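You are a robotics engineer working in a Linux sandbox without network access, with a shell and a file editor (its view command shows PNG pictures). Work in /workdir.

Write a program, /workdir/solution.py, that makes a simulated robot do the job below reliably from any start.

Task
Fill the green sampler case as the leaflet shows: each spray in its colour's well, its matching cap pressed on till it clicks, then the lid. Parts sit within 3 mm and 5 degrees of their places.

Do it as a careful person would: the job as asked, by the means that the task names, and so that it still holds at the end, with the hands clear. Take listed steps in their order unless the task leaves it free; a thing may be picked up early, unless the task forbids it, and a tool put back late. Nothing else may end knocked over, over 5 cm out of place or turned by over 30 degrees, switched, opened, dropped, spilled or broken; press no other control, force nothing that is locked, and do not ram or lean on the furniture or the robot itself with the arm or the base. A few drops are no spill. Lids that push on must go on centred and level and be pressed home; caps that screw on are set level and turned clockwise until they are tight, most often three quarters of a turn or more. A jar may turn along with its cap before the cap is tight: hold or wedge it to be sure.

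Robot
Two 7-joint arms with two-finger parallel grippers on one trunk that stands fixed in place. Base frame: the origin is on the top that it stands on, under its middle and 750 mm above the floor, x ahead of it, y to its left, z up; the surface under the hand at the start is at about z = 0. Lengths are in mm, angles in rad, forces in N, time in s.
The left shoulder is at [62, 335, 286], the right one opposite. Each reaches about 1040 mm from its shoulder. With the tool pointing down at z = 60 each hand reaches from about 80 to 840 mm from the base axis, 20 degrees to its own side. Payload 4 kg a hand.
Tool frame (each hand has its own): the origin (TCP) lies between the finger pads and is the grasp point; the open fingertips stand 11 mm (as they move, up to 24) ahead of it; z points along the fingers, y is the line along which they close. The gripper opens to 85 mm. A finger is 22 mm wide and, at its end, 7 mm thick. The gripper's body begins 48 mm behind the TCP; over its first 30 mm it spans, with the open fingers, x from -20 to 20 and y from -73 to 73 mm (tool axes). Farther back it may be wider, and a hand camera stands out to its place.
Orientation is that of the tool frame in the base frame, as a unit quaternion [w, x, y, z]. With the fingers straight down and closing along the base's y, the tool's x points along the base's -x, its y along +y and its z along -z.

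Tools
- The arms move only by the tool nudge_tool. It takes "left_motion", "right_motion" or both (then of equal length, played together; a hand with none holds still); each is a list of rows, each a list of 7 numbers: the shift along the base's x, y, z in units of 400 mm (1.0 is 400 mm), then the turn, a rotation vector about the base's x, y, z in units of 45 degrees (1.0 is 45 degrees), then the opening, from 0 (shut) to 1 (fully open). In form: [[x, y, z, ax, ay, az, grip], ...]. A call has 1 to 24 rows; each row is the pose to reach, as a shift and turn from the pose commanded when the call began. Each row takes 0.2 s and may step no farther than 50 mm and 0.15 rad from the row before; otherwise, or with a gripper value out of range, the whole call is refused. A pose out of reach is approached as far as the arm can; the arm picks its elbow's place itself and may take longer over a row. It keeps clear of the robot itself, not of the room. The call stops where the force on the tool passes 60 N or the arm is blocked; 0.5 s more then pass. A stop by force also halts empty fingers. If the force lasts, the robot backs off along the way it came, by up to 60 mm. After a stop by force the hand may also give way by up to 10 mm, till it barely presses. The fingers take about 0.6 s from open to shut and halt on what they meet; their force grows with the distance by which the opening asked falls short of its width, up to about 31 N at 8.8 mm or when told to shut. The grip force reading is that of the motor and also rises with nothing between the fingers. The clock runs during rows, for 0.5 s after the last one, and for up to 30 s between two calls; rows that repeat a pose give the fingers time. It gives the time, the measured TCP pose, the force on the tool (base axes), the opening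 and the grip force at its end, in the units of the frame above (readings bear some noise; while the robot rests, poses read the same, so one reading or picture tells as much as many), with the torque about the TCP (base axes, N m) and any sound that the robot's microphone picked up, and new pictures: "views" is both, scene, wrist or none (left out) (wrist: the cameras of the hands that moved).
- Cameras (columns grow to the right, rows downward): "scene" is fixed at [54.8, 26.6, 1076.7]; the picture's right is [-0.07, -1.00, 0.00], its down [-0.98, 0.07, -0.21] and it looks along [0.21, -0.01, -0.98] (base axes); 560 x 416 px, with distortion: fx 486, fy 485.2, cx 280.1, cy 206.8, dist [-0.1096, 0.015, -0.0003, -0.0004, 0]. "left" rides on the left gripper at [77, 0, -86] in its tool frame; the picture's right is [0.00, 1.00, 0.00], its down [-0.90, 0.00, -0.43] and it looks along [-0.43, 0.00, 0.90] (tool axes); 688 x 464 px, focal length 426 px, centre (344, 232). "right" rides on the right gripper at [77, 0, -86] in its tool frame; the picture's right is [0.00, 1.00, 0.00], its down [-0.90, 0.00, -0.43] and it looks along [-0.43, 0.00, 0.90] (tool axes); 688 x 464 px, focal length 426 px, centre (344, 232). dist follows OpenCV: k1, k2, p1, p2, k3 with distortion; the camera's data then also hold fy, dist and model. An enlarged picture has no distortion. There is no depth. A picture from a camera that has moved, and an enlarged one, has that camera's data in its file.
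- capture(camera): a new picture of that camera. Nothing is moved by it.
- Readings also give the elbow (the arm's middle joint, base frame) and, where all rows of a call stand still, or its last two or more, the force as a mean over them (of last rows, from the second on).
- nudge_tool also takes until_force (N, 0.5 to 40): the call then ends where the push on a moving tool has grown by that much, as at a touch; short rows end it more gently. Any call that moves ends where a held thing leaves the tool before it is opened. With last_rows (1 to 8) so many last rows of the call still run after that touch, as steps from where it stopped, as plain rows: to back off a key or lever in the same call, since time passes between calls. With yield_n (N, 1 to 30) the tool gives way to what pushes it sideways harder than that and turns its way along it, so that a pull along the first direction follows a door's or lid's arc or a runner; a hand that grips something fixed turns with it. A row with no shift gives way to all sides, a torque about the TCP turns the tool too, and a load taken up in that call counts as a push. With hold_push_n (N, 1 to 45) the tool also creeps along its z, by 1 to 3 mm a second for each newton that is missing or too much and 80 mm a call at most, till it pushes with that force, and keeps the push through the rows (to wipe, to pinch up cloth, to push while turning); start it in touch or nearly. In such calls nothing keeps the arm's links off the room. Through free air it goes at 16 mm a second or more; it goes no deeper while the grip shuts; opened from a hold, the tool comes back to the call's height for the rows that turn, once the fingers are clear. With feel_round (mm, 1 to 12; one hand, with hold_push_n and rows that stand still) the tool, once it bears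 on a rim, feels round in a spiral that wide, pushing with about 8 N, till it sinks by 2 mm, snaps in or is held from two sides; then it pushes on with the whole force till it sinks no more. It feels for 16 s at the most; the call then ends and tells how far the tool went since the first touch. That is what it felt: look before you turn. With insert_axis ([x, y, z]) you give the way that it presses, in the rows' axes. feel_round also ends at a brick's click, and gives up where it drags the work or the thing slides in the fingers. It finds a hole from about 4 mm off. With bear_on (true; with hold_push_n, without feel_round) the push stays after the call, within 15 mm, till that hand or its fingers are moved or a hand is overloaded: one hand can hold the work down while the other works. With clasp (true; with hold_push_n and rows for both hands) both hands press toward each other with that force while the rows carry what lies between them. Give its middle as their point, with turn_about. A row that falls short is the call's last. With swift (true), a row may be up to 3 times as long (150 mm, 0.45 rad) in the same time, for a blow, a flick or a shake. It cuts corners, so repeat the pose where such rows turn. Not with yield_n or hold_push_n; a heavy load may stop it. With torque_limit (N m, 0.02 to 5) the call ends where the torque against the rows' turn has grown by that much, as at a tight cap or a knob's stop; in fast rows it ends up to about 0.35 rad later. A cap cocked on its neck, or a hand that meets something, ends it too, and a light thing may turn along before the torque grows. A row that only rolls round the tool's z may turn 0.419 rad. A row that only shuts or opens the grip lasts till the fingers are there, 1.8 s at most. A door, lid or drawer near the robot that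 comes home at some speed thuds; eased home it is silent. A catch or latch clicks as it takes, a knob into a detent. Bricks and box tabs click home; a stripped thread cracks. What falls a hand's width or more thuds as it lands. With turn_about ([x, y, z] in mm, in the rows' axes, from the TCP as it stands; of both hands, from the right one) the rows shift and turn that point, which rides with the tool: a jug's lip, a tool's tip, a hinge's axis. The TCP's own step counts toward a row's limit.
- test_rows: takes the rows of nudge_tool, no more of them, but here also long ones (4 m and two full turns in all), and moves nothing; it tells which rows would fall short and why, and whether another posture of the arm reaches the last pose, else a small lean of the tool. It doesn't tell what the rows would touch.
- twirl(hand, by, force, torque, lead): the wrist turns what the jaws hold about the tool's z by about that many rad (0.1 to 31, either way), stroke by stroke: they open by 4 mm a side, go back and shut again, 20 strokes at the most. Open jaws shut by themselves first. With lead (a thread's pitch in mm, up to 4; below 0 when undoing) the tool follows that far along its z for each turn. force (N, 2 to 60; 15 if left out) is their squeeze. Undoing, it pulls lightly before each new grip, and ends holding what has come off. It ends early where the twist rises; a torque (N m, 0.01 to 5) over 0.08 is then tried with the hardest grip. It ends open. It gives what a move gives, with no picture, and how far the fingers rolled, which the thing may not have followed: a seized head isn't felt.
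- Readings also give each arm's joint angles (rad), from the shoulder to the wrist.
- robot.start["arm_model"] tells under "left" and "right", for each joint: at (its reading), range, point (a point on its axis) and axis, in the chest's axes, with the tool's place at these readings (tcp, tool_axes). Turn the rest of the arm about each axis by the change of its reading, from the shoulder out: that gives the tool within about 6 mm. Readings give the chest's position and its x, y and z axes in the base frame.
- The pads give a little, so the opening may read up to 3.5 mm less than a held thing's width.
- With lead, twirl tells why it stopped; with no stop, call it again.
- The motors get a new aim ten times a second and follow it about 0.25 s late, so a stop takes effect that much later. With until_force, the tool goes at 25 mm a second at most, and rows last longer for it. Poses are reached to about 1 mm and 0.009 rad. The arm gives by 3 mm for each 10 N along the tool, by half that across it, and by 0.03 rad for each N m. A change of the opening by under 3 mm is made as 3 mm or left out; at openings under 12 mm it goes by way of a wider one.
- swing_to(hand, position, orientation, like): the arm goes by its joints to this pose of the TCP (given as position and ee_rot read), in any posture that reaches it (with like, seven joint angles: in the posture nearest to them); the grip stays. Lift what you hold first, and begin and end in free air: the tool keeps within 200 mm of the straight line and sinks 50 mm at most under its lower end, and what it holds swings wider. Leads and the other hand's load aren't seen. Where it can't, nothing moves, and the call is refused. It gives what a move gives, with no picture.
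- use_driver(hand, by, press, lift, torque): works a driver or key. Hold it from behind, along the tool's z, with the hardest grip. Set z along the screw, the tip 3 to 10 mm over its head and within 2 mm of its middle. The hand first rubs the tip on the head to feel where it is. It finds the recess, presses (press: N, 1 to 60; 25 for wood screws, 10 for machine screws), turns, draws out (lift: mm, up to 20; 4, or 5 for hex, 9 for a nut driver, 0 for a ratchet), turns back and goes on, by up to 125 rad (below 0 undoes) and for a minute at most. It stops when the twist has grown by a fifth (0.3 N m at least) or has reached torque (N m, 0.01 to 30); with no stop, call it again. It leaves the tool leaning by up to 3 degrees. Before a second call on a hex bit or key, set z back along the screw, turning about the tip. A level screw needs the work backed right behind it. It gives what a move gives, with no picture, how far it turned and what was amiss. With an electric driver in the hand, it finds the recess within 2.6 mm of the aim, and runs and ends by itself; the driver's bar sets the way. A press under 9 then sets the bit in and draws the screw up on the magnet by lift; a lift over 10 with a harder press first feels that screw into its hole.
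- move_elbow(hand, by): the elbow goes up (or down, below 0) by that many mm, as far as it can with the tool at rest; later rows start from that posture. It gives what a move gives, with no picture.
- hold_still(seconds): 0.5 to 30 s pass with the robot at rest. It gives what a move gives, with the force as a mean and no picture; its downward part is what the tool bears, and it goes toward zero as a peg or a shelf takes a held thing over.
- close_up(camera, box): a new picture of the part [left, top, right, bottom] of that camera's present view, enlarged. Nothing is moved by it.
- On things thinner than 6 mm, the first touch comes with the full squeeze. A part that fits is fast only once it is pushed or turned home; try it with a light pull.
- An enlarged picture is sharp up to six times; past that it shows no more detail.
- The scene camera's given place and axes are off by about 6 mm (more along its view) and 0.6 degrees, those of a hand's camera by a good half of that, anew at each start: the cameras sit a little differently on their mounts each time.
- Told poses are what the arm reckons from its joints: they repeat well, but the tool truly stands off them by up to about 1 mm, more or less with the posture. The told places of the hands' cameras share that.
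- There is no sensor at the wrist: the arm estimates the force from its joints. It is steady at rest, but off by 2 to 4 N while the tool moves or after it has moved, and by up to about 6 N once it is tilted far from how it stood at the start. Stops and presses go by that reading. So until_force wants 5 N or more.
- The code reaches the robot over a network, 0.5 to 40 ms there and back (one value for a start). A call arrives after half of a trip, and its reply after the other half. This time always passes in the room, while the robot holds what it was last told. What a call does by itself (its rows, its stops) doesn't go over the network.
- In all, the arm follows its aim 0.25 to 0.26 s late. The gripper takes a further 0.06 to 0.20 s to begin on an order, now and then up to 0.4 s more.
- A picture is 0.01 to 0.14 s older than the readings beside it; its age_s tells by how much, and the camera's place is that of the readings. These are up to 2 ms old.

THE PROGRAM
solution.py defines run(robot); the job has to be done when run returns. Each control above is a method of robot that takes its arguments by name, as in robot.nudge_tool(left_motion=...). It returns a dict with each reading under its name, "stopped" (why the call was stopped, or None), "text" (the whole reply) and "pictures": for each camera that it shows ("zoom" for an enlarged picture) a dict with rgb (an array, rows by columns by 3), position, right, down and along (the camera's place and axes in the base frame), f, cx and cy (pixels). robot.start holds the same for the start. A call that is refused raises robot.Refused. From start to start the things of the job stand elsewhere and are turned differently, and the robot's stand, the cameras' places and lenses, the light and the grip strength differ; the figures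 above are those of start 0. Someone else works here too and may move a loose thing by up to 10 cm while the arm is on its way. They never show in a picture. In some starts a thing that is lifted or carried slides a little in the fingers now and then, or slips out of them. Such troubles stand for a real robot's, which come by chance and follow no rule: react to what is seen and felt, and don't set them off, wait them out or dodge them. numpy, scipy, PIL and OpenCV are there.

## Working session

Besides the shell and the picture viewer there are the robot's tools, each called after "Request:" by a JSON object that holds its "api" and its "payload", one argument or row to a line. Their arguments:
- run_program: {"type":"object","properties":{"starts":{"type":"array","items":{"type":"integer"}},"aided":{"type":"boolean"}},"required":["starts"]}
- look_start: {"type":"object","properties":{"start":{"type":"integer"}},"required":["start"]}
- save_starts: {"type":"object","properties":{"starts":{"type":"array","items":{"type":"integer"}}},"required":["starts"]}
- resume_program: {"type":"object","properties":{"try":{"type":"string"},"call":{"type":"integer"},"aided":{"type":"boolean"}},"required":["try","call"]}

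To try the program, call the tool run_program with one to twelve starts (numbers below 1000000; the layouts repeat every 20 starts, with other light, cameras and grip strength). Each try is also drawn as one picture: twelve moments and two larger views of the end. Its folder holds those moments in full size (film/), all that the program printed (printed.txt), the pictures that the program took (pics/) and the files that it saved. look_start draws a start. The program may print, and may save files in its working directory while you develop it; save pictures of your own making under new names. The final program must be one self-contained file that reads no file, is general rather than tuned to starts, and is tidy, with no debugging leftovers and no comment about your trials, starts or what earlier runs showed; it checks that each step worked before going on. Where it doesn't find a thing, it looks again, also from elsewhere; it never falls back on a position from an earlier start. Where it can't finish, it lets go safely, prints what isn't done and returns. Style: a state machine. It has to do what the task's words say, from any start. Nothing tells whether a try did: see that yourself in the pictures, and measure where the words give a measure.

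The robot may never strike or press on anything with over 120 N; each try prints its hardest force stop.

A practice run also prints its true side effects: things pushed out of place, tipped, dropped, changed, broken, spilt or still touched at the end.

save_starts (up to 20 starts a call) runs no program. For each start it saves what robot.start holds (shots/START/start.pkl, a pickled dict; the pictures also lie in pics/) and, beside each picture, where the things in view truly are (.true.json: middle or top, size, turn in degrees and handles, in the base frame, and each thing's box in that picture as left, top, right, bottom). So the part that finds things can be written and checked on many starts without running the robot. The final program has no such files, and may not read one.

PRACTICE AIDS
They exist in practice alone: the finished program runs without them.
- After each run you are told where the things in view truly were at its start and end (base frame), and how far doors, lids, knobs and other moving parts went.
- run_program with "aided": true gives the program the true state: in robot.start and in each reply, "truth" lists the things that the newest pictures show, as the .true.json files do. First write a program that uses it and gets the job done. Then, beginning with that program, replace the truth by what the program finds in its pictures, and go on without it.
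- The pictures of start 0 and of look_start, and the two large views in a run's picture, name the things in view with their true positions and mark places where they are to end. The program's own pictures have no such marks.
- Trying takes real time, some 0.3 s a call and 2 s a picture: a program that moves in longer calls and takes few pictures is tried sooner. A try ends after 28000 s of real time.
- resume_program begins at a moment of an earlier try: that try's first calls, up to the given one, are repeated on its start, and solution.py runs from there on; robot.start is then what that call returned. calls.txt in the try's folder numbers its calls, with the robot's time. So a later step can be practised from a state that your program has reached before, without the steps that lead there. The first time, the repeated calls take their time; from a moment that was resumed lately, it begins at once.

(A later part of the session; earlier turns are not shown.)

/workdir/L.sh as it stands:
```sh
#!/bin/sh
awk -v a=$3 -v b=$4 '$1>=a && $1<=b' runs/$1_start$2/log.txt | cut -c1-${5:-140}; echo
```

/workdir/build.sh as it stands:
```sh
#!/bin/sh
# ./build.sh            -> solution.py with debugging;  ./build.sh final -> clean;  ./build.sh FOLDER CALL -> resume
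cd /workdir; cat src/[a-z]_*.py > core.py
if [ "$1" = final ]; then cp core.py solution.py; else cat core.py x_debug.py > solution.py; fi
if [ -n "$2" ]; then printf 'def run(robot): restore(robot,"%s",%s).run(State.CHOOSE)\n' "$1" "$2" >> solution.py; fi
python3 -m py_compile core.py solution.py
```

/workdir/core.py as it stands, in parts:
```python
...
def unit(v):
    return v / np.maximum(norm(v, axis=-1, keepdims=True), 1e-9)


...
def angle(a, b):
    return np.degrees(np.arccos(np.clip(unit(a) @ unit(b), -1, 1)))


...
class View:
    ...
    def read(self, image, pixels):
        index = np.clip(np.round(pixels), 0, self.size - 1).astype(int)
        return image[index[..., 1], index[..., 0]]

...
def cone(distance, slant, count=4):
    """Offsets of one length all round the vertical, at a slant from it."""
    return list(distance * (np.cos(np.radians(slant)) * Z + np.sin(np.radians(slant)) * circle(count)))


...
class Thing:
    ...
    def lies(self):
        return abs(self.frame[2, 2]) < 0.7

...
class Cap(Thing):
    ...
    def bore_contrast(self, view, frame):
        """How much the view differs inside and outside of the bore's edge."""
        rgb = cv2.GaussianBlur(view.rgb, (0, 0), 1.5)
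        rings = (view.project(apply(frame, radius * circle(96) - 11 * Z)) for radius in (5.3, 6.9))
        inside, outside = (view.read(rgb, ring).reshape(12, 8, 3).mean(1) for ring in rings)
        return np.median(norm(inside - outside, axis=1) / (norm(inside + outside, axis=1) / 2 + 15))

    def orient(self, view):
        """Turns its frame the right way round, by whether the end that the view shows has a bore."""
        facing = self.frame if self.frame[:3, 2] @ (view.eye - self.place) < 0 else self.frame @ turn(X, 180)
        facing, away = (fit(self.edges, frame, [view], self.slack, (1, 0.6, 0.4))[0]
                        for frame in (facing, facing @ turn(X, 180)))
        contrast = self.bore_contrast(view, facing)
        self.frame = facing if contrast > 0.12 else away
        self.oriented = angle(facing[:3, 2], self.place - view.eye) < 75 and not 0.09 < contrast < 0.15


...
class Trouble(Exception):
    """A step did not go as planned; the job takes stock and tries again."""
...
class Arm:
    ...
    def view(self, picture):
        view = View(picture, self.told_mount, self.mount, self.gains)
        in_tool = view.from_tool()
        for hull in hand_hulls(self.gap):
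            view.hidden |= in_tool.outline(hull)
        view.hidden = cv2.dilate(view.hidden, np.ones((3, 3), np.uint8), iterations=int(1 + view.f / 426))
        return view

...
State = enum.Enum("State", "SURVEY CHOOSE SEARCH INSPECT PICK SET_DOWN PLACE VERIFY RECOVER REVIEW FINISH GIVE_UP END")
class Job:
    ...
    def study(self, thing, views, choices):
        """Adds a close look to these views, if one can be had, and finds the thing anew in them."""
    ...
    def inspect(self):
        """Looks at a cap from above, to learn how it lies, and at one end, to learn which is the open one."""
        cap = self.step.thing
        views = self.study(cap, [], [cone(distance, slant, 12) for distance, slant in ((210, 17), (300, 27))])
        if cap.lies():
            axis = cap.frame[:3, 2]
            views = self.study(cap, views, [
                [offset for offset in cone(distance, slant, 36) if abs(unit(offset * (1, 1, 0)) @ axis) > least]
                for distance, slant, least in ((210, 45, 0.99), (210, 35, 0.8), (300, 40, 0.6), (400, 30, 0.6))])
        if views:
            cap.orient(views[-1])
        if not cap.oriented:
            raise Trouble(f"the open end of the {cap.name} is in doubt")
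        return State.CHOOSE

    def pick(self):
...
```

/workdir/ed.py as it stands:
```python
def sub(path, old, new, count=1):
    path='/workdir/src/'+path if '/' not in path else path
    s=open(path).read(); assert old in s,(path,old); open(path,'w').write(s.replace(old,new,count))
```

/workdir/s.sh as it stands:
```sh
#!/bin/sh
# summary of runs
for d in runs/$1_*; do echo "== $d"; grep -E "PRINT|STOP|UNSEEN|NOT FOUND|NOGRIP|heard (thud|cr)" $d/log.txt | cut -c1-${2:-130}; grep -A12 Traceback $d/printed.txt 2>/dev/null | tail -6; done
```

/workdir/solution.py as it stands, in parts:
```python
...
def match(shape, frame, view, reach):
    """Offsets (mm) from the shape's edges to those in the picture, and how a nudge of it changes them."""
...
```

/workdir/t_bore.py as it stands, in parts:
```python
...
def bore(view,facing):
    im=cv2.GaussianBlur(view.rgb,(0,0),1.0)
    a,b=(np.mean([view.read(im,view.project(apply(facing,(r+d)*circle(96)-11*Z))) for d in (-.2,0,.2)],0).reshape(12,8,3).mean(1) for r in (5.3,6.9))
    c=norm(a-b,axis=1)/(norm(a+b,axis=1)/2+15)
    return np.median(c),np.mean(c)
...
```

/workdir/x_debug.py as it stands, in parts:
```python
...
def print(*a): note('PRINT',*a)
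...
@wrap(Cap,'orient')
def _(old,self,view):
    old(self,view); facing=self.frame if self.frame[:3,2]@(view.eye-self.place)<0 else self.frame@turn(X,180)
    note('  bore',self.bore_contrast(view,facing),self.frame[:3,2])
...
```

```bash
cd /workdir && cp solution.py my/solution_049.py && python3 - <<'E'
from ed import sub
sub('d_things.py','for radius in (5.3, 6.9))','for radius in (4.5, 6.9))')
sub('d_things.py','''    def orient(self, view):
        """Turns its frame the right way round, by whether the end that the view shows has a bore."""
''','''    def orient(self, view, margin):
        """Turns its frame the right way round, by whether the end that the view shows has a bore.

        It counts as oriented only if the contrast is off the limit by that margin.
        """
''')
sub('d_things.py','''        contrast = self.bore_contrast(view, facing)
        self.frame = facing if contrast > 0.12 else away
        self.oriented = angle(facing[:3, 2], self.place - view.eye) < 75 and not 0.09 < contrast < 0.15
''','''        excess = self.bore_contrast(view, facing) - 0.17
        self.frame = facing if excess > 0 else away
        self.oriented = angle(facing[:3, 2], self.place - view.eye) < 75 and abs(excess) > margin
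''')
sub('i_job.py','''        """Looks at a cap from above, to learn how it lies, and at one end, to learn which is the open one."""
''','''        """Looks at a cap from above, to learn how it lies, and at its ends, till it is clear which is the open one."""
''')
sub('i_job.py','''        if cap.lies():
            axis = cap.frame[:3, 2]
            views = self.study(cap, views, [
                [offset for offset in cone(distance, slant, 36) if abs(unit(offset * (1, 1, 0)) @ axis) > least]
                for distance, slant, least in ((210, 45, 0.99), (210, 35, 0.8), (300, 40, 0.6), (400, 30, 0.6))])
        if views:
            cap.orient(views[-1])
        if not cap.oriented:
            raise Trouble(f"the open end of the {cap.name} is in doubt")
        return State.CHOOSE
''','''        ends = [cap.frame[:3, 2], -cap.frame[:3, 2]]
        for _ in range(2):
            if cap.lies():
                views = self.study(cap, views, [
                    [offset for end in ends for offset in cone(far, slant, 36) if unit(offset * (1, 1, 0)) @ end > least]
                    for far, slant, least in ((210, 45, 0.99), (210, 35, 0.8), (300, 40, 0.6), (400, 30, 0.6))])
            if views:
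                cap.orient(views[-1], 0.08 / (1 + self.troubles))
                if cap.oriented:
                    return State.CHOOSE
                ends = [end for end in ends if end @ (views[-1].eye - cap.place) < 0]
        raise Trouble(f"the open end of the {cap.name} is in doubt")
''')
s=open('x_debug.py').read().replace('''def _(old,self,view):
    old(self,view); facing''','''def _(old,self,view,m):
    old(self,view,m); facing''')
open('x_debug.py','w').write(s)
E
./build.sh; awk 'length>120' core.py
```

```text
                    [offset for end in ends for offset in cone(far, slant, 36) if unit(offset * (1, 1, 0)) @ end > least]
```

```bash
cd /workdir && python3 - <<'E'
from ed import sub
sub('i_job.py','''                    [offset for end in ends for offset in cone(far, slant, 36) if unit(offset * (1, 1, 0)) @ end > least]
''','''                    [way for end in ends for way in cone(far, slant, 36) if unit(way * (1, 1, 0)) @ end > least]
''')
E
./build.sh; awk 'length>120' core.py
```

```text
(no output)
```

Request:
{"api": "run_program", "payload": {
  "starts": [103,104,105,106,107,108,109,110,111,112,113,114]
}}

```text
start 103: the program ran to its end; ended at 862 s after 457 calls; force stops 0; side effects: none; picture: runs/050_start103/film.png
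truly, at the start (base frame, mm): sampler case middle [298.0, -45.0, 25.0], turned -134.0 degrees; foam insert middle [398.0, 310.0, 32.0], turned -67.0 degrees; sampler lid middle [364.0, -235.0, 44.0], turned -90.0 degrees; yellow sample spray middle [223.0, 156.0, 44.0], turned -90.0 degrees; pink sample spray middle [223.0, 300.0, 44.0], turned -90.0 degrees; purple sample spray middle [223.0, 108.0, 44.0], turned -90.0 degrees; blue sample spray middle [223.0, 252.0, 44.0], turned -90.0 degrees; orange sample spray middle [223.0, 204.0, 44.0], turned -90.0 degrees; yellow spray cap middle [132.0, -182.0, 9.0], turned -61.0 degrees; pink spray cap middle [428.0, -292.0, 9.0], turned -79.0 degrees; purple spray cap middle [230.0, -282.0, 18.0], turned 103.0 degrees; blue spray cap middle [148.0, -364.0, 9.0], turned 62.0 degrees; orange spray cap middle [283.0, -212.0, 18.0], turned -60.0 degrees; sampler leaflet middle [572.0, -37.0, 133.0], turned -94.0 degrees; sampler kit board middle [281.0, 0.0, 11.0], turned -90.0 degrees
truly, at the end (base frame, mm): sampler case middle [302.0, -40.0, 25.0], turned -134.0 degrees; foam insert middle [302.0, -39.0, 35.0], turned 46.0 degrees; sampler lid middle [302.0, -39.0, 76.0], turned 46.0 degrees; yellow sample spray middle [257.0, -85.0, 67.0], turned 166.0 degrees; pink sample spray middle [280.0, -61.0, 67.0], turned 21.0 degrees; purple sample spray middle [302.0, -39.0, 67.0], turned -1.0 degrees; blue sample spray middle [324.0, -15.0, 67.0], turned -127.0 degrees; orange sample spray middle [347.0, 7.0, 67.0], turned -34.0 degrees; yellow spray cap middle [257.0, -85.0, 95.0], turned -180.0 degrees; pink spray cap middle [280.0, -61.0, 95.0], turned -68.0 degrees; purple spray cap middle [302.0, -39.0, 95.0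], turned 61.0 degrees; blue spray cap middle [324.0, -15.0, 95.0], turned 25.0 degrees; orange spray cap middle [347.0, 7.0, 95.0], turned 30.0 degrees

start 104: the program ran to its end; ended at 831 s after 418 calls; force stops 0; side effects: none; picture: runs/050_start104/film.png
truly, at the start (base frame, mm): sampler case middle [280.0, 39.0, 25.0], turned -44.0 degrees; foam insert middle [388.0, 359.0, 32.0], turned -102.0 degrees; sampler lid middle [388.0, -181.0, 44.0], turned -92.0 degrees; yellow sample spray middle [258.0, 214.0, 44.0], turned -92.0 degrees; pink sample spray middle [262.0, 358.0, 44.0], turned -92.0 degrees; purple sample spray middle [257.0, 166.0, 44.0], turned -92.0 degrees; blue sample spray middle [261.0, 310.0, 44.0], turned -92.0 degrees; orange sample spray middle [259.0, 262.0, 44.0], turned -92.0 degrees; yellow spray cap middle [196.0, -209.0, 18.0], turned 175.0 degrees; pink spray cap middle [185.0, -264.0, 18.0], turned -62.0 degrees; purple spray cap middle [303.0, -75.0, 18.0], turned -6.0 degrees; blue spray cap middle [292.0, -269.0, 18.0], turned -25.0 degrees; orange spray cap middle [243.0, -309.0, 9.0], turned -8.0 degrees; sampler leaflet middle [608.0, 41.0, 133.0], turned -95.0 degrees; sampler kit board middle [311.0, 56.0, 11.0], turned -92.0 degrees
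truly, at the end (base frame, mm): sampler case middle [268.0, 40.0, 25.0], turned -43.0 degrees; foam insert middle [267.0, 40.0, 35.0], turned 137.0 degrees; sampler lid middle [267.0, 40.0, 76.0], turned 137.0 degrees; yellow sample spray middle [314.0, -4.0, 67.0], turned 48.0 degrees; pink sample spray middle [290.0, 17.0, 67.0], turned 55.0 degrees; purple sample spray middle [267.0, 40.0, 67.0], turned 171.0 degrees; blue sample spray middle [243.0, 62.0, 67.0], turned 91.0 degrees; orange sample spray middle [221.0, 85.0, 67.0], turned 60.0 degrees; yellow spray cap middle [314.0, -4.0, 95.0], turned -58.0 degrees; pink spray cap middle [290.0, 17.0, 95.0], turned -148.0 degrees; purple spray cap middle [267.0, 40.0, 95.0], turned -119.0 degrees; blue spray cap middle [243.0, 62.0, 95.0], turned -159.0 degrees; orange spray cap middle [221.0, 85.0, 95.0], turned 158.0 degrees

start 105: the program ran to its end; ended at 864 s after 447 calls; force stops 0; side effects: none; picture: runs/050_start105/film.png
truly, at the start (base frame, mm): sampler case middle [212.0, 40.0, 25.0], turned 169.0 degrees; foam insert middle [320.0, 254.0, 32.0], turned -90.0 degrees; sampler lid middle [418.0, -268.0, 44.0], turned 2.0 degrees; yellow sample spray middle [223.0, 156.0, 44.0], turned -90.0 degrees; pink sample spray middle [223.0, 300.0, 44.0], turned -90.0 degrees; purple sample spray middle [223.0, 108.0, 44.0], turned -90.0 degrees; blue sample spray middle [223.0, 252.0, 44.0], turned -90.0 degrees; orange sample spray middle [223.0, 204.0, 44.0], turned -90.0 degrees; yellow spray cap middle [256.0, -291.0, 17.0], turned 87.0 degrees; pink spray cap middle [133.0, -193.0, 9.0], turned -137.0 degrees; purple spray cap middle [132.0, -354.0, 8.0], turned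 -125.0 degrees; blue spray cap middle [311.0, -184.0, 17.0], turned 79.0 degrees; orange spray cap middle [273.0, -221.0, 17.0], turned 45.0 degrees; sampler leaflet middle [555.0, 58.0, 133.0], turned -86.0 degrees; sampler kit board middle [281.0, 0.0, 11.0], turned -90.0 degrees
truly, at the end (base frame, mm): sampler case middle [220.0, 43.0, 25.0], turned 170.0 degrees; foam insert middle [221.0, 44.0, 35.0], turned -10.0 degrees; sampler lid middle [222.0, 44.0, 76.0], turned 170.0 degrees; yellow sample spray middle [159.0, 55.0, 67.0], turned 54.0 degrees; pink sample spray middle [190.0, 50.0, 67.0], turned -51.0 degrees; purple sample spray middle [222.0, 45.0, 67.0], turned 65.0 degrees; blue sample spray middle [253.0, 38.0, 67.0], turned 147.0 degrees; orange sample spray middle [284.0, 32.0, 67.0], turned 69.0 degrees; yellow spray cap middle [159.0, 55.0, 95.0], turned -125.0 degrees; pink spray cap middle [190.0, 50.0, 95.0], turned -7.0 degrees; purple spray cap middle [222.0, 45.0, 95.0], turned 65.0 degrees; blue spray cap middle [253.0, 38.0, 95.0], turned 5.0 degrees; orange spray cap middle [284.0, 32.0, 95.0], turned 5.0 degrees

start 106: the program ran to its end; ended at 831 s after 438 calls; force stops 0; side effects: none; picture: runs/050_start106/film.png
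truly, at the start (base frame, mm): sampler case middle [378.0, 52.0, 25.0], turned 93.0 degrees; foam insert middle [406.0, 319.0, 32.0], turned 99.0 degrees; sampler lid middle [384.0, -212.0, 44.0], turned -94.0 degrees; yellow sample spray middle [271.0, 160.0, 44.0], turned -89.0 degrees; pink sample spray middle [269.0, 304.0, 44.0], turned -89.0 degrees; purple sample spray middle [272.0, 112.0, 44.0], turned -89.0 degrees; blue sample spray middle [270.0, 256.0, 44.0], turned -89.0 degrees; orange sample spray middle [270.0, 208.0, 44.0], turned -89.0 degrees; yellow spray cap middle [182.0, -126.0, 8.0], turned -163.0 degrees; pink spray cap middle [326.0, -379.0, 8.0], turned -13.0 degrees; purple spray cap middle [452.0, -319.0, 18.0], turned 90.0 degrees; blue spray cap middle [264.0, -263.0, 18.0], turned -40.0 degrees; orange spray cap middle [391.0, -347.0, 8.0], turned -123.0 degrees; sampler leaflet middle [593.0, 89.0, 133.0], turned -88.0 degrees; sampler kit board middle [332.0, 5.0, 11.0], turned -89.0 degrees
truly, at the end (base frame, mm): sampler case middle [375.0, 62.0, 25.0], turned 94.0 degrees; foam insert middle [374.0, 63.0, 35.0], turned 94.0 degrees; sampler lid middle [374.0, 63.0, 76.0], turned 94.0 degrees; yellow sample spray middle [379.0, -1.0, 67.0], turned 109.0 degrees; pink sample spray middle [377.0, 31.0, 67.0], turned -53.0 degrees; purple sample spray middle [374.0, 62.0, 67.0], turned -76.0 degrees; blue sample spray middle [372.0, 95.0, 67.0], turned -18.0 degrees; orange sample spray middle [371.0, 127.0, 67.0], turned 19.0 degrees; yellow spray cap middle [379.0, -1.0, 95.0], turned -11.0 degrees; pink spray cap middle [377.0, 31.0, 95.0], turned -102.0 degrees; purple spray cap middle [374.0, 62.0, 95.0], turned -172.0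 degrees; blue spray cap middle [372.0, 95.0, 95.0], turned 108.0 degrees; orange spray cap middle [371.0, 127.0, 95.0], turned 149.0 degrees

start 107: the program ran to its end; ended at 719 s after 388 calls; force stops 0; side effects: none; picture: runs/050_start107/film.png
truly, at the start (base frame, mm): sampler case middle [310.0, 35.0, 25.0], turned -163.0 degrees; foam insert middle [387.0, 332.0, 32.0], turned -3.0 degrees; sampler lid middle [388.0, -180.0, 44.0], turned -94.0 degrees; yellow sample spray middle [272.0, 219.0, 44.0], turned -94.0 degrees; pink sample spray middle [281.0, 363.0, 44.0], turned -94.0 degrees; purple sample spray middle [269.0, 171.0, 44.0], turned -94.0 degrees; blue sample spray middle [278.0, 315.0, 44.0], turned -94.0 degrees; orange sample spray middle [275.0, 267.0, 44.0], turned -94.0 degrees; yellow spray cap middle [218.0, 173.0, 18.0], turned -147.0 degrees; pink spray cap middle [225.0, -316.0, 9.0], turned -115.0 degrees; purple spray cap middle [283.0, -257.0, 18.0], turned -179.0 degrees; blue spray cap middle [208.0, -244.0, 18.0], turned 169.0 degrees; orange spray cap middle [191.0, -56.0, 18.0], turned 85.0 degrees; sampler leaflet middle [608.0, 46.0, 133.0], turned -88.0 degrees; sampler kit board middle [320.0, 60.0, 11.0], turned -94.0 degrees
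truly, at the end (base frame, mm): sampler case middle [319.0, 42.0, 25.0], turned -163.0 degrees; foam insert middle [320.0, 42.0, 35.0], turned 17.0 degrees; sampler lid middle [320.0, 42.0, 76.0], turned 17.0 degrees; yellow sample spray middle [258.0, 24.0, 67.0], turned -178.0 degrees; pink sample spray middle [289.0, 34.0, 67.0], turned -93.0 degrees; purple sample spray middle [320.0, 43.0, 67.0], turned -48.0 degrees; blue sample spray middle [351.0, 53.0, 67.0], turned -83.0 degrees; orange sample spray middle [382.0, 61.0, 67.0], turned -61.0 degrees; yellow spray cap middle [258.0, 24.0, 95.0], turned -158.0 degrees; pink spray cap middle [289.0, 34.0, 95.0], turned 19.0 degrees; purple spray cap middle [320.0, 43.0, 95.0], turned 31.0 degrees; blue spray cap middle [351.0, 53.0, 95.0], turned -58.0 degrees; orange spray cap middle [382.0, 61.0, 95.0], turned 62.0 degrees

start 108: the program ran to its end; ended at 908 s after 461 calls; force stops 0; side effects: none; picture: runs/050_start108/film.png
truly, at the start (base frame, mm): sampler case middle [318.0, -37.0, 25.0], turned 77.0 degrees; foam insert middle [322.0, 292.0, 32.0], turned 142.0 degrees; sampler lid middle [361.0, -236.0, 44.0], turned -90.0 degrees; yellow sample spray middle [220.0, 155.0, 44.0], turned -90.0 degrees; pink sample spray middle [219.0, 299.0, 44.0], turned -90.0 degrees; purple sample spray middle [220.0, 107.0, 44.0], turned -90.0 degrees; blue sample spray middle [219.0, 251.0, 44.0], turned -90.0 degrees; orange sample spray middle [220.0, 203.0, 44.0], turned -90.0 degrees; yellow spray cap middle [300.0, 136.0, 18.0], turned -162.0 degrees; pink spray cap middle [273.0, -279.0, 18.0], turned -12.0 degrees; purple spray cap middle [125.0, -289.0, 11.0],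 turned -156.0 degrees; blue spray cap middle [182.0, -270.0, 18.0], turned 58.0 degrees; orange spray cap middle [198.0, -149.0, 18.0], turned 165.0 degrees; sampler leaflet middle [559.0, -61.0, 133.0], turned -84.0 degrees; sampler kit board middle [278.0, -1.0, 11.0], turned -90.0 degrees
truly, at the end (base frame, mm): sampler case middle [317.0, -29.0, 25.0], turned 76.0 degrees; foam insert middle [317.0, -28.0, 35.0], turned 76.0 degrees; sampler lid middle [317.0, -27.0, 76.0], turned 76.0 degrees; yellow sample spray middle [302.0, -90.0, 67.0], turned -49.0 degrees; pink sample spray middle [308.0, -59.0, 67.0], turned 50.0 degrees; purple sample spray middle [317.0, -28.0, 67.0], turned 136.0 degrees; blue sample spray middle [324.0, 3.0, 67.0], turned -114.0 degrees; orange sample spray middle [331.0, 35.0, 67.0], turned 173.0 degrees; yellow spray cap middle [302.0, -90.0, 95.0], turned -178.0 degrees; pink spray cap middle [308.0, -59.0, 95.0], turned 61.0 degrees; purple spray cap middle [317.0, -28.0, 95.0], turned -122.0 degrees; blue spray cap middle [324.0, 3.0, 95.0], turned -177.0 degrees; orange spray cap middle [331.0, 35.0, 95.0], turned 151.0 degrees

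start 109: the program ran to its end; ended at 773 s after 424 calls; force stops 0; side effects: none; picture: runs/050_start109/film.png
truly, at the start (base frame, mm): sampler case middle [349.0, 71.0, 25.0], turned 17.0 degrees; foam insert middle [417.0, 360.0, 32.0], turned -165.0 degrees; sampler lid middle [441.0, -132.0, 44.0], turned -93.0 degrees; yellow sample spray middle [273.0, 206.0, 44.0], turned -90.0 degrees; pink sample spray middle [273.0, 350.0, 44.0], turned -90.0 degrees; purple sample spray middle [273.0, 158.0, 44.0], turned -90.0 degrees; blue sample spray middle [273.0, 302.0, 44.0], turned -90.0 degrees; orange sample spray middle [273.0, 254.0, 44.0], turned -90.0 degrees; yellow spray cap middle [345.0, -107.0, 17.0], turned 20.0 degrees; pink spray cap middle [177.0, -250.0, 9.0], turned 145.0 degrees; purple spray cap middle [329.0, -285.0, 18.0], turned 88.0 degrees; blue spray cap middle [207.0, -317.0, 9.0], turned -98.0 degrees; orange spray cap middle [205.0, -169.0, 17.0], turned -40.0 degrees; sampler leaflet middle [599.0, 81.0, 133.0], turned -95.0 degrees; sampler kit board middle [331.0, 50.0, 11.0], turned -90.0 degrees
truly, at the end (base frame, mm): sampler case middle [359.0, 74.0, 25.0], turned 17.0 degrees; foam insert middle [359.0, 75.0, 35.0], turned 17.0 degrees; sampler lid middle [360.0, 75.0, 76.0], turned 17.0 degrees; yellow sample spray middle [298.0, 56.0, 67.0], turned -106.0 degrees; pink sample spray middle [328.0, 66.0, 67.0], turned -87.0 degrees; purple sample spray middle [360.0, 75.0, 67.0], turned 18.0 degrees; blue sample spray middle [391.0, 84.0, 67.0], turned -81.0 degrees; orange sample spray middle [422.0, 93.0, 67.0], turned -57.0 degrees; yellow spray cap middle [298.0, 56.0, 95.0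], turned 172.0 degrees; pink spray cap middle [328.0, 66.0, 95.0], turned 20.0 degrees; purple spray cap middle [360.0, 75.0, 95.0], turned 3.0 degrees; blue spray cap middle [391.0, 84.0, 95.0], turned 19.0 degrees; orange spray cap middle [422.0, 93.0, 95.0], turned 33.0 degrees

start 110: the program ran to its end; ended at 881 s after 457 calls; force stops 0; side effects: none; picture: runs/050_start110/film.png
truly, at the start (base frame, mm): sampler case middle [252.0, 52.0, 25.0], turned 128.0 degrees; foam insert middle [423.0, 191.0, 32.0], turned 109.0 degrees; sampler lid middle [407.0, -166.0, 44.0], turned -91.0 degrees; yellow sample spray middle [275.0, 228.0, 44.0], turned -91.0 degrees; pink sample spray middle [277.0, 372.0, 44.0], turned -91.0 degrees; purple sample spray middle [274.0, 180.0, 44.0], turned -91.0 degrees; blue sample spray middle [277.0, 324.0, 44.0], turned -91.0 degrees; orange sample spray middle [276.0, 276.0, 44.0], turned -91.0 degrees; yellow spray cap middle [239.0, -142.0, 18.0], turned 18.0 degrees; pink spray cap middle [224.0, -102.0, 18.0], turned -119.0 degrees; purple spray cap middle [308.0, -64.0, 18.0], turned -72.0 degrees; blue spray cap middle [338.0, -235.0, 18.0], turned 9.0 degrees; orange spray cap middle [307.0, -181.0, 18.0], turned 51.0 degrees; sampler kit board middle [329.0, 71.0, 11.0], turned -91.0 degrees; sampler leaflet middle [622.0, -43.0, 133.0], turned -92.0 degrees
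truly, at the end (base frame, mm): sampler case middle [244.0, 54.0, 25.0], turned 127.0 degrees; foam insert middle [243.0, 54.0, 35.0], turned 127.0 degrees; sampler lid middle [242.0, 55.0, 76.0], turned 127.0 degrees; yellow sample spray middle [281.0, 2.0, 67.0], turned 72.0 degrees; pink sample spray middle [261.0, 28.0, 67.0], turned 80.0 degrees; purple sample spray middle [243.0, 55.0, 67.0], turned -18.0 degrees; blue sample spray middle [223.0, 79.0, 67.0], turned -157.0 degrees; orange sample spray middle [204.0, 106.0, 67.0], turned -111.0 degrees; yellow spray cap middle [281.0, 2.0, 95.0], turned -38.0 degrees; pink spray cap middle [261.0, 28.0, 95.0], turned 53.0 degrees; purple spray cap middle [243.0, 55.0, 95.0], turned 114.0 degrees; blue spray cap middle [223.0, 79.0, 95.0], turned 72.0 degrees; orange spray cap middle [204.0, 106.0, 95.0], turned 161.0 degrees

start 111: the program ran to its end; ended at 898 s after 463 calls; force stops 0; side effects: none; picture: runs/050_start111/film.png
truly, at the start (base frame, mm): sampler case middle [317.0, -2.0, 25.0], turned -56.0 degrees; foam insert middle [324.0, 225.0, 32.0], turned 132.0 degrees; sampler lid middle [335.0, -222.0, 44.0], turned 16.0 degrees; yellow sample spray middle [223.0, 156.0, 44.0], turned -90.0 degrees; pink sample spray middle [223.0, 300.0, 44.0], turned -90.0 degrees; purple sample spray middle [223.0, 108.0, 44.0], turned -90.0 degrees; blue sample spray middle [223.0, 252.0, 44.0], turned -90.0 degrees; orange sample spray middle [223.0, 204.0, 44.0], turned -90.0 degrees; yellow spray cap middle [216.0, -316.0, 18.0], turned 74.0 degrees; pink spray cap middle [186.0, -264.0, 18.0], turned 59.0 degrees; purple spray cap middle [426.0, -297.0, 11.0], turned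 12.0 degrees; blue spray cap middle [322.0, -359.0, 9.0], turned -59.0 degrees; orange spray cap middle [221.0, -116.0, 18.0], turned 82.0 degrees; sampler leaflet middle [551.0, -89.0, 133.0], turned -90.0 degrees
truly, at the end (base frame, mm): sampler case middle [321.0, 1.0, 25.0], turned -56.0 degrees; foam insert middle [322.0, 0.0, 35.0], turned 124.0 degrees; sampler lid middle [323.0, 0.0, 76.0], turned 124.0 degrees; yellow sample spray middle [359.0, -52.0, 67.0], turned -133.0 degrees; pink sample spray middle [341.0, -26.0, 67.0], turned 88.0 degrees; purple sample spray middle [322.0, 1.0, 67.0], turned -161.0 degrees; blue sample spray middle [305.0, 27.0, 67.0], turned -37.0 degrees; orange sample spray middle [287.0, 53.0, 67.0], turned -157.0 degrees; yellow spray cap middle [359.0, -52.0, 95.0], turned -40.0 degrees; pink spray cap middle [341.0, -26.0, 95.0], turned 49.0 degrees; purple spray cap middle [322.0, 1.0, 95.0], turned -81.0 degrees; blue spray cap middle [305.0, 27.0, 95.0], turned 109.0 degrees; orange spray cap middle [287.0, 53.0, 95.0], turned 69.0 degrees

start 112: the program ran to its end; ended at 950 s after 495 calls; force stops 0; side effects: none; picture: runs/050_start112/film.png
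truly, at the start (base frame, mm): sampler case middle [363.0, 16.0, 25.0], turned -96.0 degrees; foam insert middle [405.0, 352.0, 32.0], turned -14.0 degrees; sampler lid middle [403.0, -193.0, 44.0], turned -91.0 degrees; yellow sample spray middle [272.0, 201.0, 44.0], turned -91.0 degrees; pink sample spray middle [276.0, 345.0, 44.0], turned -91.0 degrees; purple sample spray middle [271.0, 153.0, 44.0], turned -91.0 degrees; blue sample spray middle [275.0, 297.0, 44.0], turned -91.0 degrees; orange sample spray middle [273.0, 249.0, 44.0], turned -91.0 degrees; yellow spray cap middle [305.0, 159.0, 18.0], turned 91.0 degrees; pink spray cap middle [242.0, -333.0, 9.0], turned 46.0 degrees; purple spray cap middle [334.0, -282.0, 18.0], turned 64.0 degrees; blue spray cap middle [476.0, -281.0, 9.0], turned -51.0 degrees; orange spray cap middle [169.0, -265.0, 8.0], turned 139.0 degrees; sampler leaflet middle [626.0, 88.0, 133.0], turned -92.0 degrees; sampler kit board middle [326.0, 44.0, 11.0], turned -91.0 degrees
truly, at the end (base frame, mm): sampler case middle [361.0, 15.0, 25.0], turned -96.0 degrees; foam insert middle [360.0, 16.0, 35.0], turned -96.0 degrees; sampler lid middle [360.0, 16.0, 76.0], turned 84.0 degrees; yellow sample spray middle [367.0, 79.0, 67.0], turned 107.0 degrees; pink sample spray middle [364.0, 48.0, 67.0], turned 156.0 degrees; purple sample spray middle [360.0, 15.0, 67.0], turned -98.0 degrees; blue sample spray middle [357.0, -16.0, 67.0], turned 165.0 degrees; orange sample spray middle [354.0, -48.0, 67.0], turned -168.0 degrees; yellow spray cap middle [367.0, 79.0, 95.0], turned 88.0 degrees; pink spray cap middle [364.0, 48.0, 95.0], turned -140.0 degrees; purple spray cap middle [360.0, 15.0, 95.0], turned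 -84.0 degrees; blue spray cap middle [357.0, -16.0, 95.0], turned 99.0 degrees; orange spray cap middle [354.0, -48.0, 95.0], turned -1.0 degrees

start 113: the program ran to its end; ended at 902 s after 461 calls; force stops 0; side effects: none; picture: runs/050_start113/film.png
truly, at the start (base frame, mm): sampler case middle [368.0, 20.0, 25.0], turned 177.0 degrees; foam insert middle [398.0, 360.0, 32.0], turned -116.0 degrees; sampler lid middle [415.0, -188.0, 44.0], turned -88.0 degrees; yellow sample spray middle [262.0, 199.0, 44.0], turned -88.0 degrees; pink sample spray middle [258.0, 342.0, 44.0], turned -88.0 degrees; purple sample spray middle [264.0, 151.0, 44.0], turned -88.0 degrees; blue sample spray middle [259.0, 294.0, 44.0], turned -88.0 degrees; orange sample spray middle [261.0, 246.0, 44.0], turned -88.0 degrees; yellow spray cap middle [323.0, -246.0, 18.0], turned -54.0 degrees; pink spray cap middle [278.0, -309.0, 9.0], turned -13.0 degrees; purple spray cap middle [224.0, 173.0, 18.0], turned -60.0 degrees; blue spray cap middle [345.0, -150.0, 18.0], turned -131.0 degrees; orange spray cap middle [223.0, -240.0, 18.0], turned 12.0 degrees; sampler leaflet middle [600.0, 107.0, 133.0], turned -93.0 degrees; sampler kit board middle [325.0, 44.0, 11.0], turned -88.0 degrees
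truly, at the end (base frame, mm): sampler case middle [377.0, 21.0, 25.0], turned 177.0 degrees; foam insert middle [378.0, 21.0, 35.0], turned -3.0 degrees; sampler lid middle [378.0, 22.0, 76.0], turned -3.0 degrees; yellow sample spray middle [313.0, 26.0, 67.0], turned -108.0 degrees; pink sample spray middle [346.0, 23.0, 67.0], turned -128.0 degrees; purple sample spray middle [377.0, 21.0, 67.0], turned 12.0 degrees; blue sample spray middle [410.0, 20.0, 67.0], turned -92.0 degrees; orange sample spray middle [442.0, 18.0, 67.0], turned -38.0 degrees; yellow spray cap middle [313.0, 26.0, 95.0], turned 162.0 degrees; pink spray cap middle [346.0, 23.0, 95.0], turned -15.0 degrees; purple spray cap middle [377.0, 21.0, 95.0], turned -18.0 degrees; blue spray cap middle [410.0, 20.0, 95.0], turned 102.0 degrees; orange spray cap middle [442.0, 18.0, 95.0], turned 41.0 degrees

start 114: the program ran to its end; ended at 863 s after 455 calls; force stops 0; side effects: none; picture: runs/050_start114/film.png
truly, at the start (base frame, mm): sampler case middle [382.0, 42.0, 25.0], turned -132.0 degrees; foam insert middle [394.0, 206.0, 32.0], turned 144.0 degrees; sampler lid middle [405.0, -209.0, 44.0], turned -74.0 degrees; yellow sample spray middle [274.0, 200.0, 44.0], turned -90.0 degrees; pink sample spray middle [274.0, 344.0, 44.0], turned -90.0 degrees; purple sample spray middle [274.0, 152.0, 44.0], turned -90.0 degrees; blue sample spray middle [274.0, 296.0, 44.0], turned -90.0 degrees; orange sample spray middle [274.0, 248.0, 44.0], turned -90.0 degrees; yellow spray cap middle [250.0, -140.0, 18.0], turned -48.0 degrees; pink spray cap middle [233.0, -322.0, 9.0], turned 1.0 degrees; purple spray cap middle [186.0, -113.0, 11.0], turned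 135.0 degrees; blue spray cap middle [185.0, -221.0, 8.0], turned 175.0 degrees; orange spray cap middle [318.0, -175.0, 18.0], turned 11.0 degrees; sampler leaflet middle [607.0, 32.0, 133.0], turned -87.0 degrees; sampler kit board middle [331.0, 44.0, 11.0], turned -90.0 degrees
truly, at the end (base frame, mm): sampler case middle [386.0, 46.0, 25.0], turned -132.0 degrees; foam insert middle [386.0, 47.0, 35.0], turned 48.0 degrees; sampler lid middle [385.0, 47.0, 76.0], turned 48.0 degrees; yellow sample spray middle [343.0, 0.0, 67.0], turned -3.0 degrees; pink sample spray middle [364.0, 25.0, 67.0], turned -57.0 degrees; purple sample spray middle [386.0, 48.0, 67.0], turned -12.0 degrees; blue sample spray middle [407.0, 71.0, 67.0], turned -50.0 degrees; orange sample spray middle [429.0, 95.0, 67.0], turned -23.0 degrees; yellow spray cap middle [343.0, 0.0, 95.0], turned -114.0 degrees; pink spray cap middle [364.0, 25.0, 95.0], turned -16.0 degrees; purple spray cap middle [386.0, 48.0, 95.0], turned 101.0 degrees; blue spray cap middle [407.0, 71.0, 95.0], turned 33.0 degrees; orange spray cap middle [429.0, 95.0, 95.0], turned 83.0 degrees
```

```bash
cd /workdir; ./s.sh 050 | grep -v -E "filled|UNSEEN.* 0.00 |STOP" | tr '\n' '|' | sed 's/== runs\//\n/g'; echo; for d in runs/050_*; do echo -n "$(grep -c 'heard snap' $d/log.txt) "; done; echo; grep -h " bore " runs/050*/log.txt | awk '{printf "%.2f\n",$3}' | sort -n | tr '\n' ' '; grep -h -E "^[0-9]+ +seat" runs/050*/log.txt | grep -c False
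```

```text
050_start103|447 PRINT Trouble: the pink cap is not in the fingers.|633 PRINT Trouble: the right arm stopped short (out of reach).|
050_start104|
050_start105|
050_start106|431   UNSEEN pink cap 0.05 0.02 [-2.8 -1.6  0.   0.  -0.  -2.5]  k061|431 PRINT Trouble: the pink cap is not where it was.|559 PRINT Trouble: the purple cap did not go home.|
050_start107|
050_start108|660 PRINT Trouble: the blue cap is not where it was.|
050_start109|546 PRINT Trouble: the purple cap did not go home.|
050_start110|
050_start111|
050_start112|395 PRINT Trouble: the pink cap is not where it was.|
050_start113|
050_start114|313 PRINT Trouble: the yellow cap is not where it was.|
5 5 5 5 5 5 5 5 5 5 5 5 
0.01 0.01 0.01 0.01 0.01 0.01 0.01 0.01 0.02 0.02 0.02 0.02 0.02 0.02 0.02 0.02 0.02 0.02 0.02 0.02 0.03 0.04 0.26 0.29 0.33 0.34 0.36 0.36 0.37 0.42 0.42 0.43 0.43 0.44 0.44 0.46 0.46 0.47 0.47 0.47 0.47 0.48 0.49 0.50 0.51 0.52 0.53 0.53 0.53 0.54 0.54 0.58 0.58 0.58 0.59 0.61 0.62 0.63 0.65 0.65 0.67 0.74 0.88 1.13 1.18 2
```

```bash
cd /workdir && ./L.sh 050 103 420 480 150; ./L.sh 050 103 612 660 150; ./L.sh 050 106 535 590 150;  ./L.sh 050 109 525 575 150
```

```text
424   see pink cap 1.00 1.47 [-0.   0.  -0.1 -0.1 -0.  -0. ]  k059 k060
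424   bore 0.50547594 [-0.2  1.  -0. ]
424 PICK pink cap #229
424   plan right lean 90 1.52 rest [200.    0.   17.5] [0.9 0.5 0. ] cpu 1
437   see pink cap 1.00 1.57 [-0.2  0.5  0.4 -0.  -0.  -0. ]  k061
447 PRINT Trouble: the pink cap is not in the fingers.
447 RECOVER pink cap #238
449 SEARCH pink cap #240
449   seek pink cap True 1.44 [ 472.  -267.1    8.5]  k062
449 INSPECT pink cap #241
456   see pink cap 0.90 1.48 [-0.   0.   0.1 -0.   0.  -0. ]  k063
463   see pink cap 0.93 1.43 [-0. -0.  0.  0. -0. -0.]  k064 k065
463   bore 0.46860045 [ 1.   0.1 -0. ]
463 PICK pink cap #249
463   plan right lean 90 1.26 rest [200.    0.   17.5] [-0.5  0.9  0. ] cpu 3
478   see pink cap 1.00 1.57 [ 0.6 -0.3  0.1 -0.   0.   0.2]  k066

613 VERIFY purple cap #328
613   see purple cap 0.95 1.46 [  -0.2   -0.7    0.2   -0.4   -0.8 -180. ]  k087
613 INSPECT blue cap #329
617   see blue cap 0.83 1.30 [-0.1 -0.  -0.2 -0.   0.   0. ]  k088
622   see blue cap 0.96 1.40 [-0.1 -0.1 -0.2  0.  -0.  -0.1]  k089 k090
622   bore 0.52770317 [-0.5 -0.9 -0. ]
622 PICK blue cap #333
622   plan right lean 25 2.19  cpu 0
633 PRINT Trouble: the right arm stopped short (out of reach).
633 RECOVER blue cap #336
634 PICK blue cap #338
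634   plan right lean 90 1.71 rest [200.    0.   17.5] [0.9 0.5 0. ] cpu 1
647   see blue cap 0.86 1.43 [ 0.1 -0.3  0.1 -0.   0.   0.1]  k091
654   see blue cap 0.82 1.39 [ 0.2  0.  -0.4  0.  -0.   0. ]  k092
660   grip 1.00 50 [-0.9 -0.   0.2  0.1 -0.   0. ] 22.10  k093
660 SET_DOWN blue cap #351

536   see purple cap 0.78 1.53 [ 0.1 -0.1  0.1 -0.2 -0.  -0.2]  k082
542   grip 1.00 63 [ 0.3  0.  -0.2  0.2 -0.1 -0.4] 16.30  k083
542 PLACE purple cap #287
549   see purple spray 0.90 1.67 [ 1.2  2.   0.7 -0.2 -1.1  0. ]  k084 k085
553   grip 1.00 59 [ 2.7 -0.2 -6.   0.   3.6 -0.1] 16.30  k086
559   seat False [ -1.7   0.2  17.   -0.1 -10.    0.2] [-0.8 -0.5  3.6]
559 PRINT Trouble: the purple cap did not go home.
559 RECOVER purple cap #298
560   grip 0.98 62 [-2.9  0.2  4.  -0.1 -2.5  0.3] 16.30  k087
560 PLACE purple cap #300
566   see purple spray 0.88 1.63 [-0.2  0.1  0.2  0.1 -0.1  0. ]  k088 k089
569   grip 0.97 63 [-0.   0.   0.  -0.   0.1  0. ] 16.30  k090
580 heard snap
580   felt 20 h -0.60
581   seat True [-1.1 -0.5 -0.2 -0.   0.6 -0.4] [-1.5  0.3 13.7]
585 VERIFY purple cap #315
585   see purple cap 0.94 1.29 [ -0.5   0.5   0.5   0.4   0.6 -79.4]  k091
585 INSPECT blue cap #316
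590   see blue cap 0.99 1.62 [ 0.  -0.  -0.1  0.   0.  -0. ]  k092

528   grip 0.98 62 [ 0.2  0.   0.2 -0.1 -0.2  0.1] 16.30  k073
528 PLACE purple cap #285
534   see purple spray 0.91 1.60 [-1.5  0.3 -0.5  0.   0.3 -0. ]  k074 k075
538   grip 1.00 62 [ 0.  -0.  -0.   0.  -0.1 -0. ] 16.30  k076
546   seat False [-0.4 -1.   6.  -0.1  0.3 -0.1] [1.4 1.7 2.7]
546 PRINT Trouble: the purple cap did not go home.
546 RECOVER purple cap #296
548   grip 1.00 62 [-0.1  0.   0.1 -0.   0.2  0. ] 16.30  k077
548 PLACE purple cap #298
552   see purple spray 0.92 1.59 [ 0.2 -0.3  0.2 -0.2  0.2  0. ]  k078 k079
555   grip 1.00 62 [ 0.  -0.  -0.1  0.  -0.1 -0. ] 16.30  k080
566 heard snap
566   felt 20 h -1.51
567   seat True [ 0.1 -0.7 -0.7  0.2  0.6  0.2] [ 2.3  0.2 12.8]
571 VERIFY purple cap #313
571   see purple cap 0.95 1.47 [-0.6 -0.2  0.5  0.  -0.5 -0.4]  k081
571 INSPECT blue cap #314
```

```bash
cd /workdir && python3 - <<'E'
import re,glob
n=0
for lg in sorted(glob.glob('runs/03[5-9]_*/log.txt')+glob.glob('runs/04[0-8]_*/log.txt')+glob.glob('runs/05*/log.txt')):
    L=open(lg).read(); n+=1
    inj='x_drop' if 'DROP' in open(lg[:-7]+'solution.py').read() else ''
    for l in L.split('\n'):
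        m=re.match(r'\d+ (PICK|PLACE|SET_DOWN) (.*) #',l)
        if m: st=m[1],m[2]
        if 'left the tool' in l and 'STOP' in l: print(lg[5:-8],l.split()[0],*st,'OK' if 'filled and closed' in L else 'FAIL',inj)
print(n)
E
cat x_drop.py
```

```text
036_start4 761 SET_DOWN orange cap OK 
037_start8 627 SET_DOWN purple cap FAIL 
038_start29 330 PLACE yellow cap OK 
038_start29 401 PICK yellow cap OK 
038_start32 474 PLACE pink cap OK 
038_start32 704 PLACE purple cap OK 
039_start22 104 PLACE insert OK 
039_start22 507 SET_DOWN pink cap OK 
040_start42 398 PICK yellow cap OK 
040_start47 392 PLACE pink cap FAIL 
043_start52 804 PICK orange cap OK 
043_start66 378 PLACE yellow cap FAIL 
043_start66 429 PLACE yellow cap FAIL 
046_start66 806 PICK lid OK 
046_start69 323 PLACE yellow cap OK 
046_start73 700 SET_DOWN blue cap OK 
046_start74 729 PICK blue cap OK 
048_start82 639 SET_DOWN purple cap OK 
111

WHAT='insert'; DROPS=[0]
@wrap(Job,'descend')
def _(old,self,target,short):
    arm=self.arm
    if arm.held and arm.held.name==WHAT and self.rest is None and DROPS[0]<3:
        DROPS[0]+=1; r=np.random.default_rng(int(self.link.readings['time']*100))
        off=arm.aim@shift(r.uniform(-40,40),r.uniform(-1,1)*(12,25,45)[DROPS[0]-1],0)@turn(Z,r.uniform(-1,1)*(5,25,40)[DROPS[0]-1])
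        arm.line(off); arm.set_opening(arm.width+8,3); note('DROP from',arm.load[:3,3]); 
        t=self.link.call('nudge_tool',**{arm.name+'_motion':[[0,0,0,0,0,0,arm.opening/85]]*5},views='scene').get('truth',[])
        note('TRUE',[(x['centre'],x['yaw'],x['tilt']) for x in t if WHAT in x['name']])
        raise Trouble('test drop')
    return old(self,target,short)
@wrap(Job,'choose')
def _(old,self):
    s=old(self)
    return State.END if WHAT=='insert' and self.steps[0].done else s
```

```bash
cd /workdir && ./build.sh final && awk 'length>120' solution.py | wc -l; grep -n -i -E "open\(|pickle|truth|debug|TODO|trial" solution.py; md5sum solution.py; cp solution.py my/solution_051.py
```

```text
0
4a445370cda8874304d9b503527d26e0  solution.py
```

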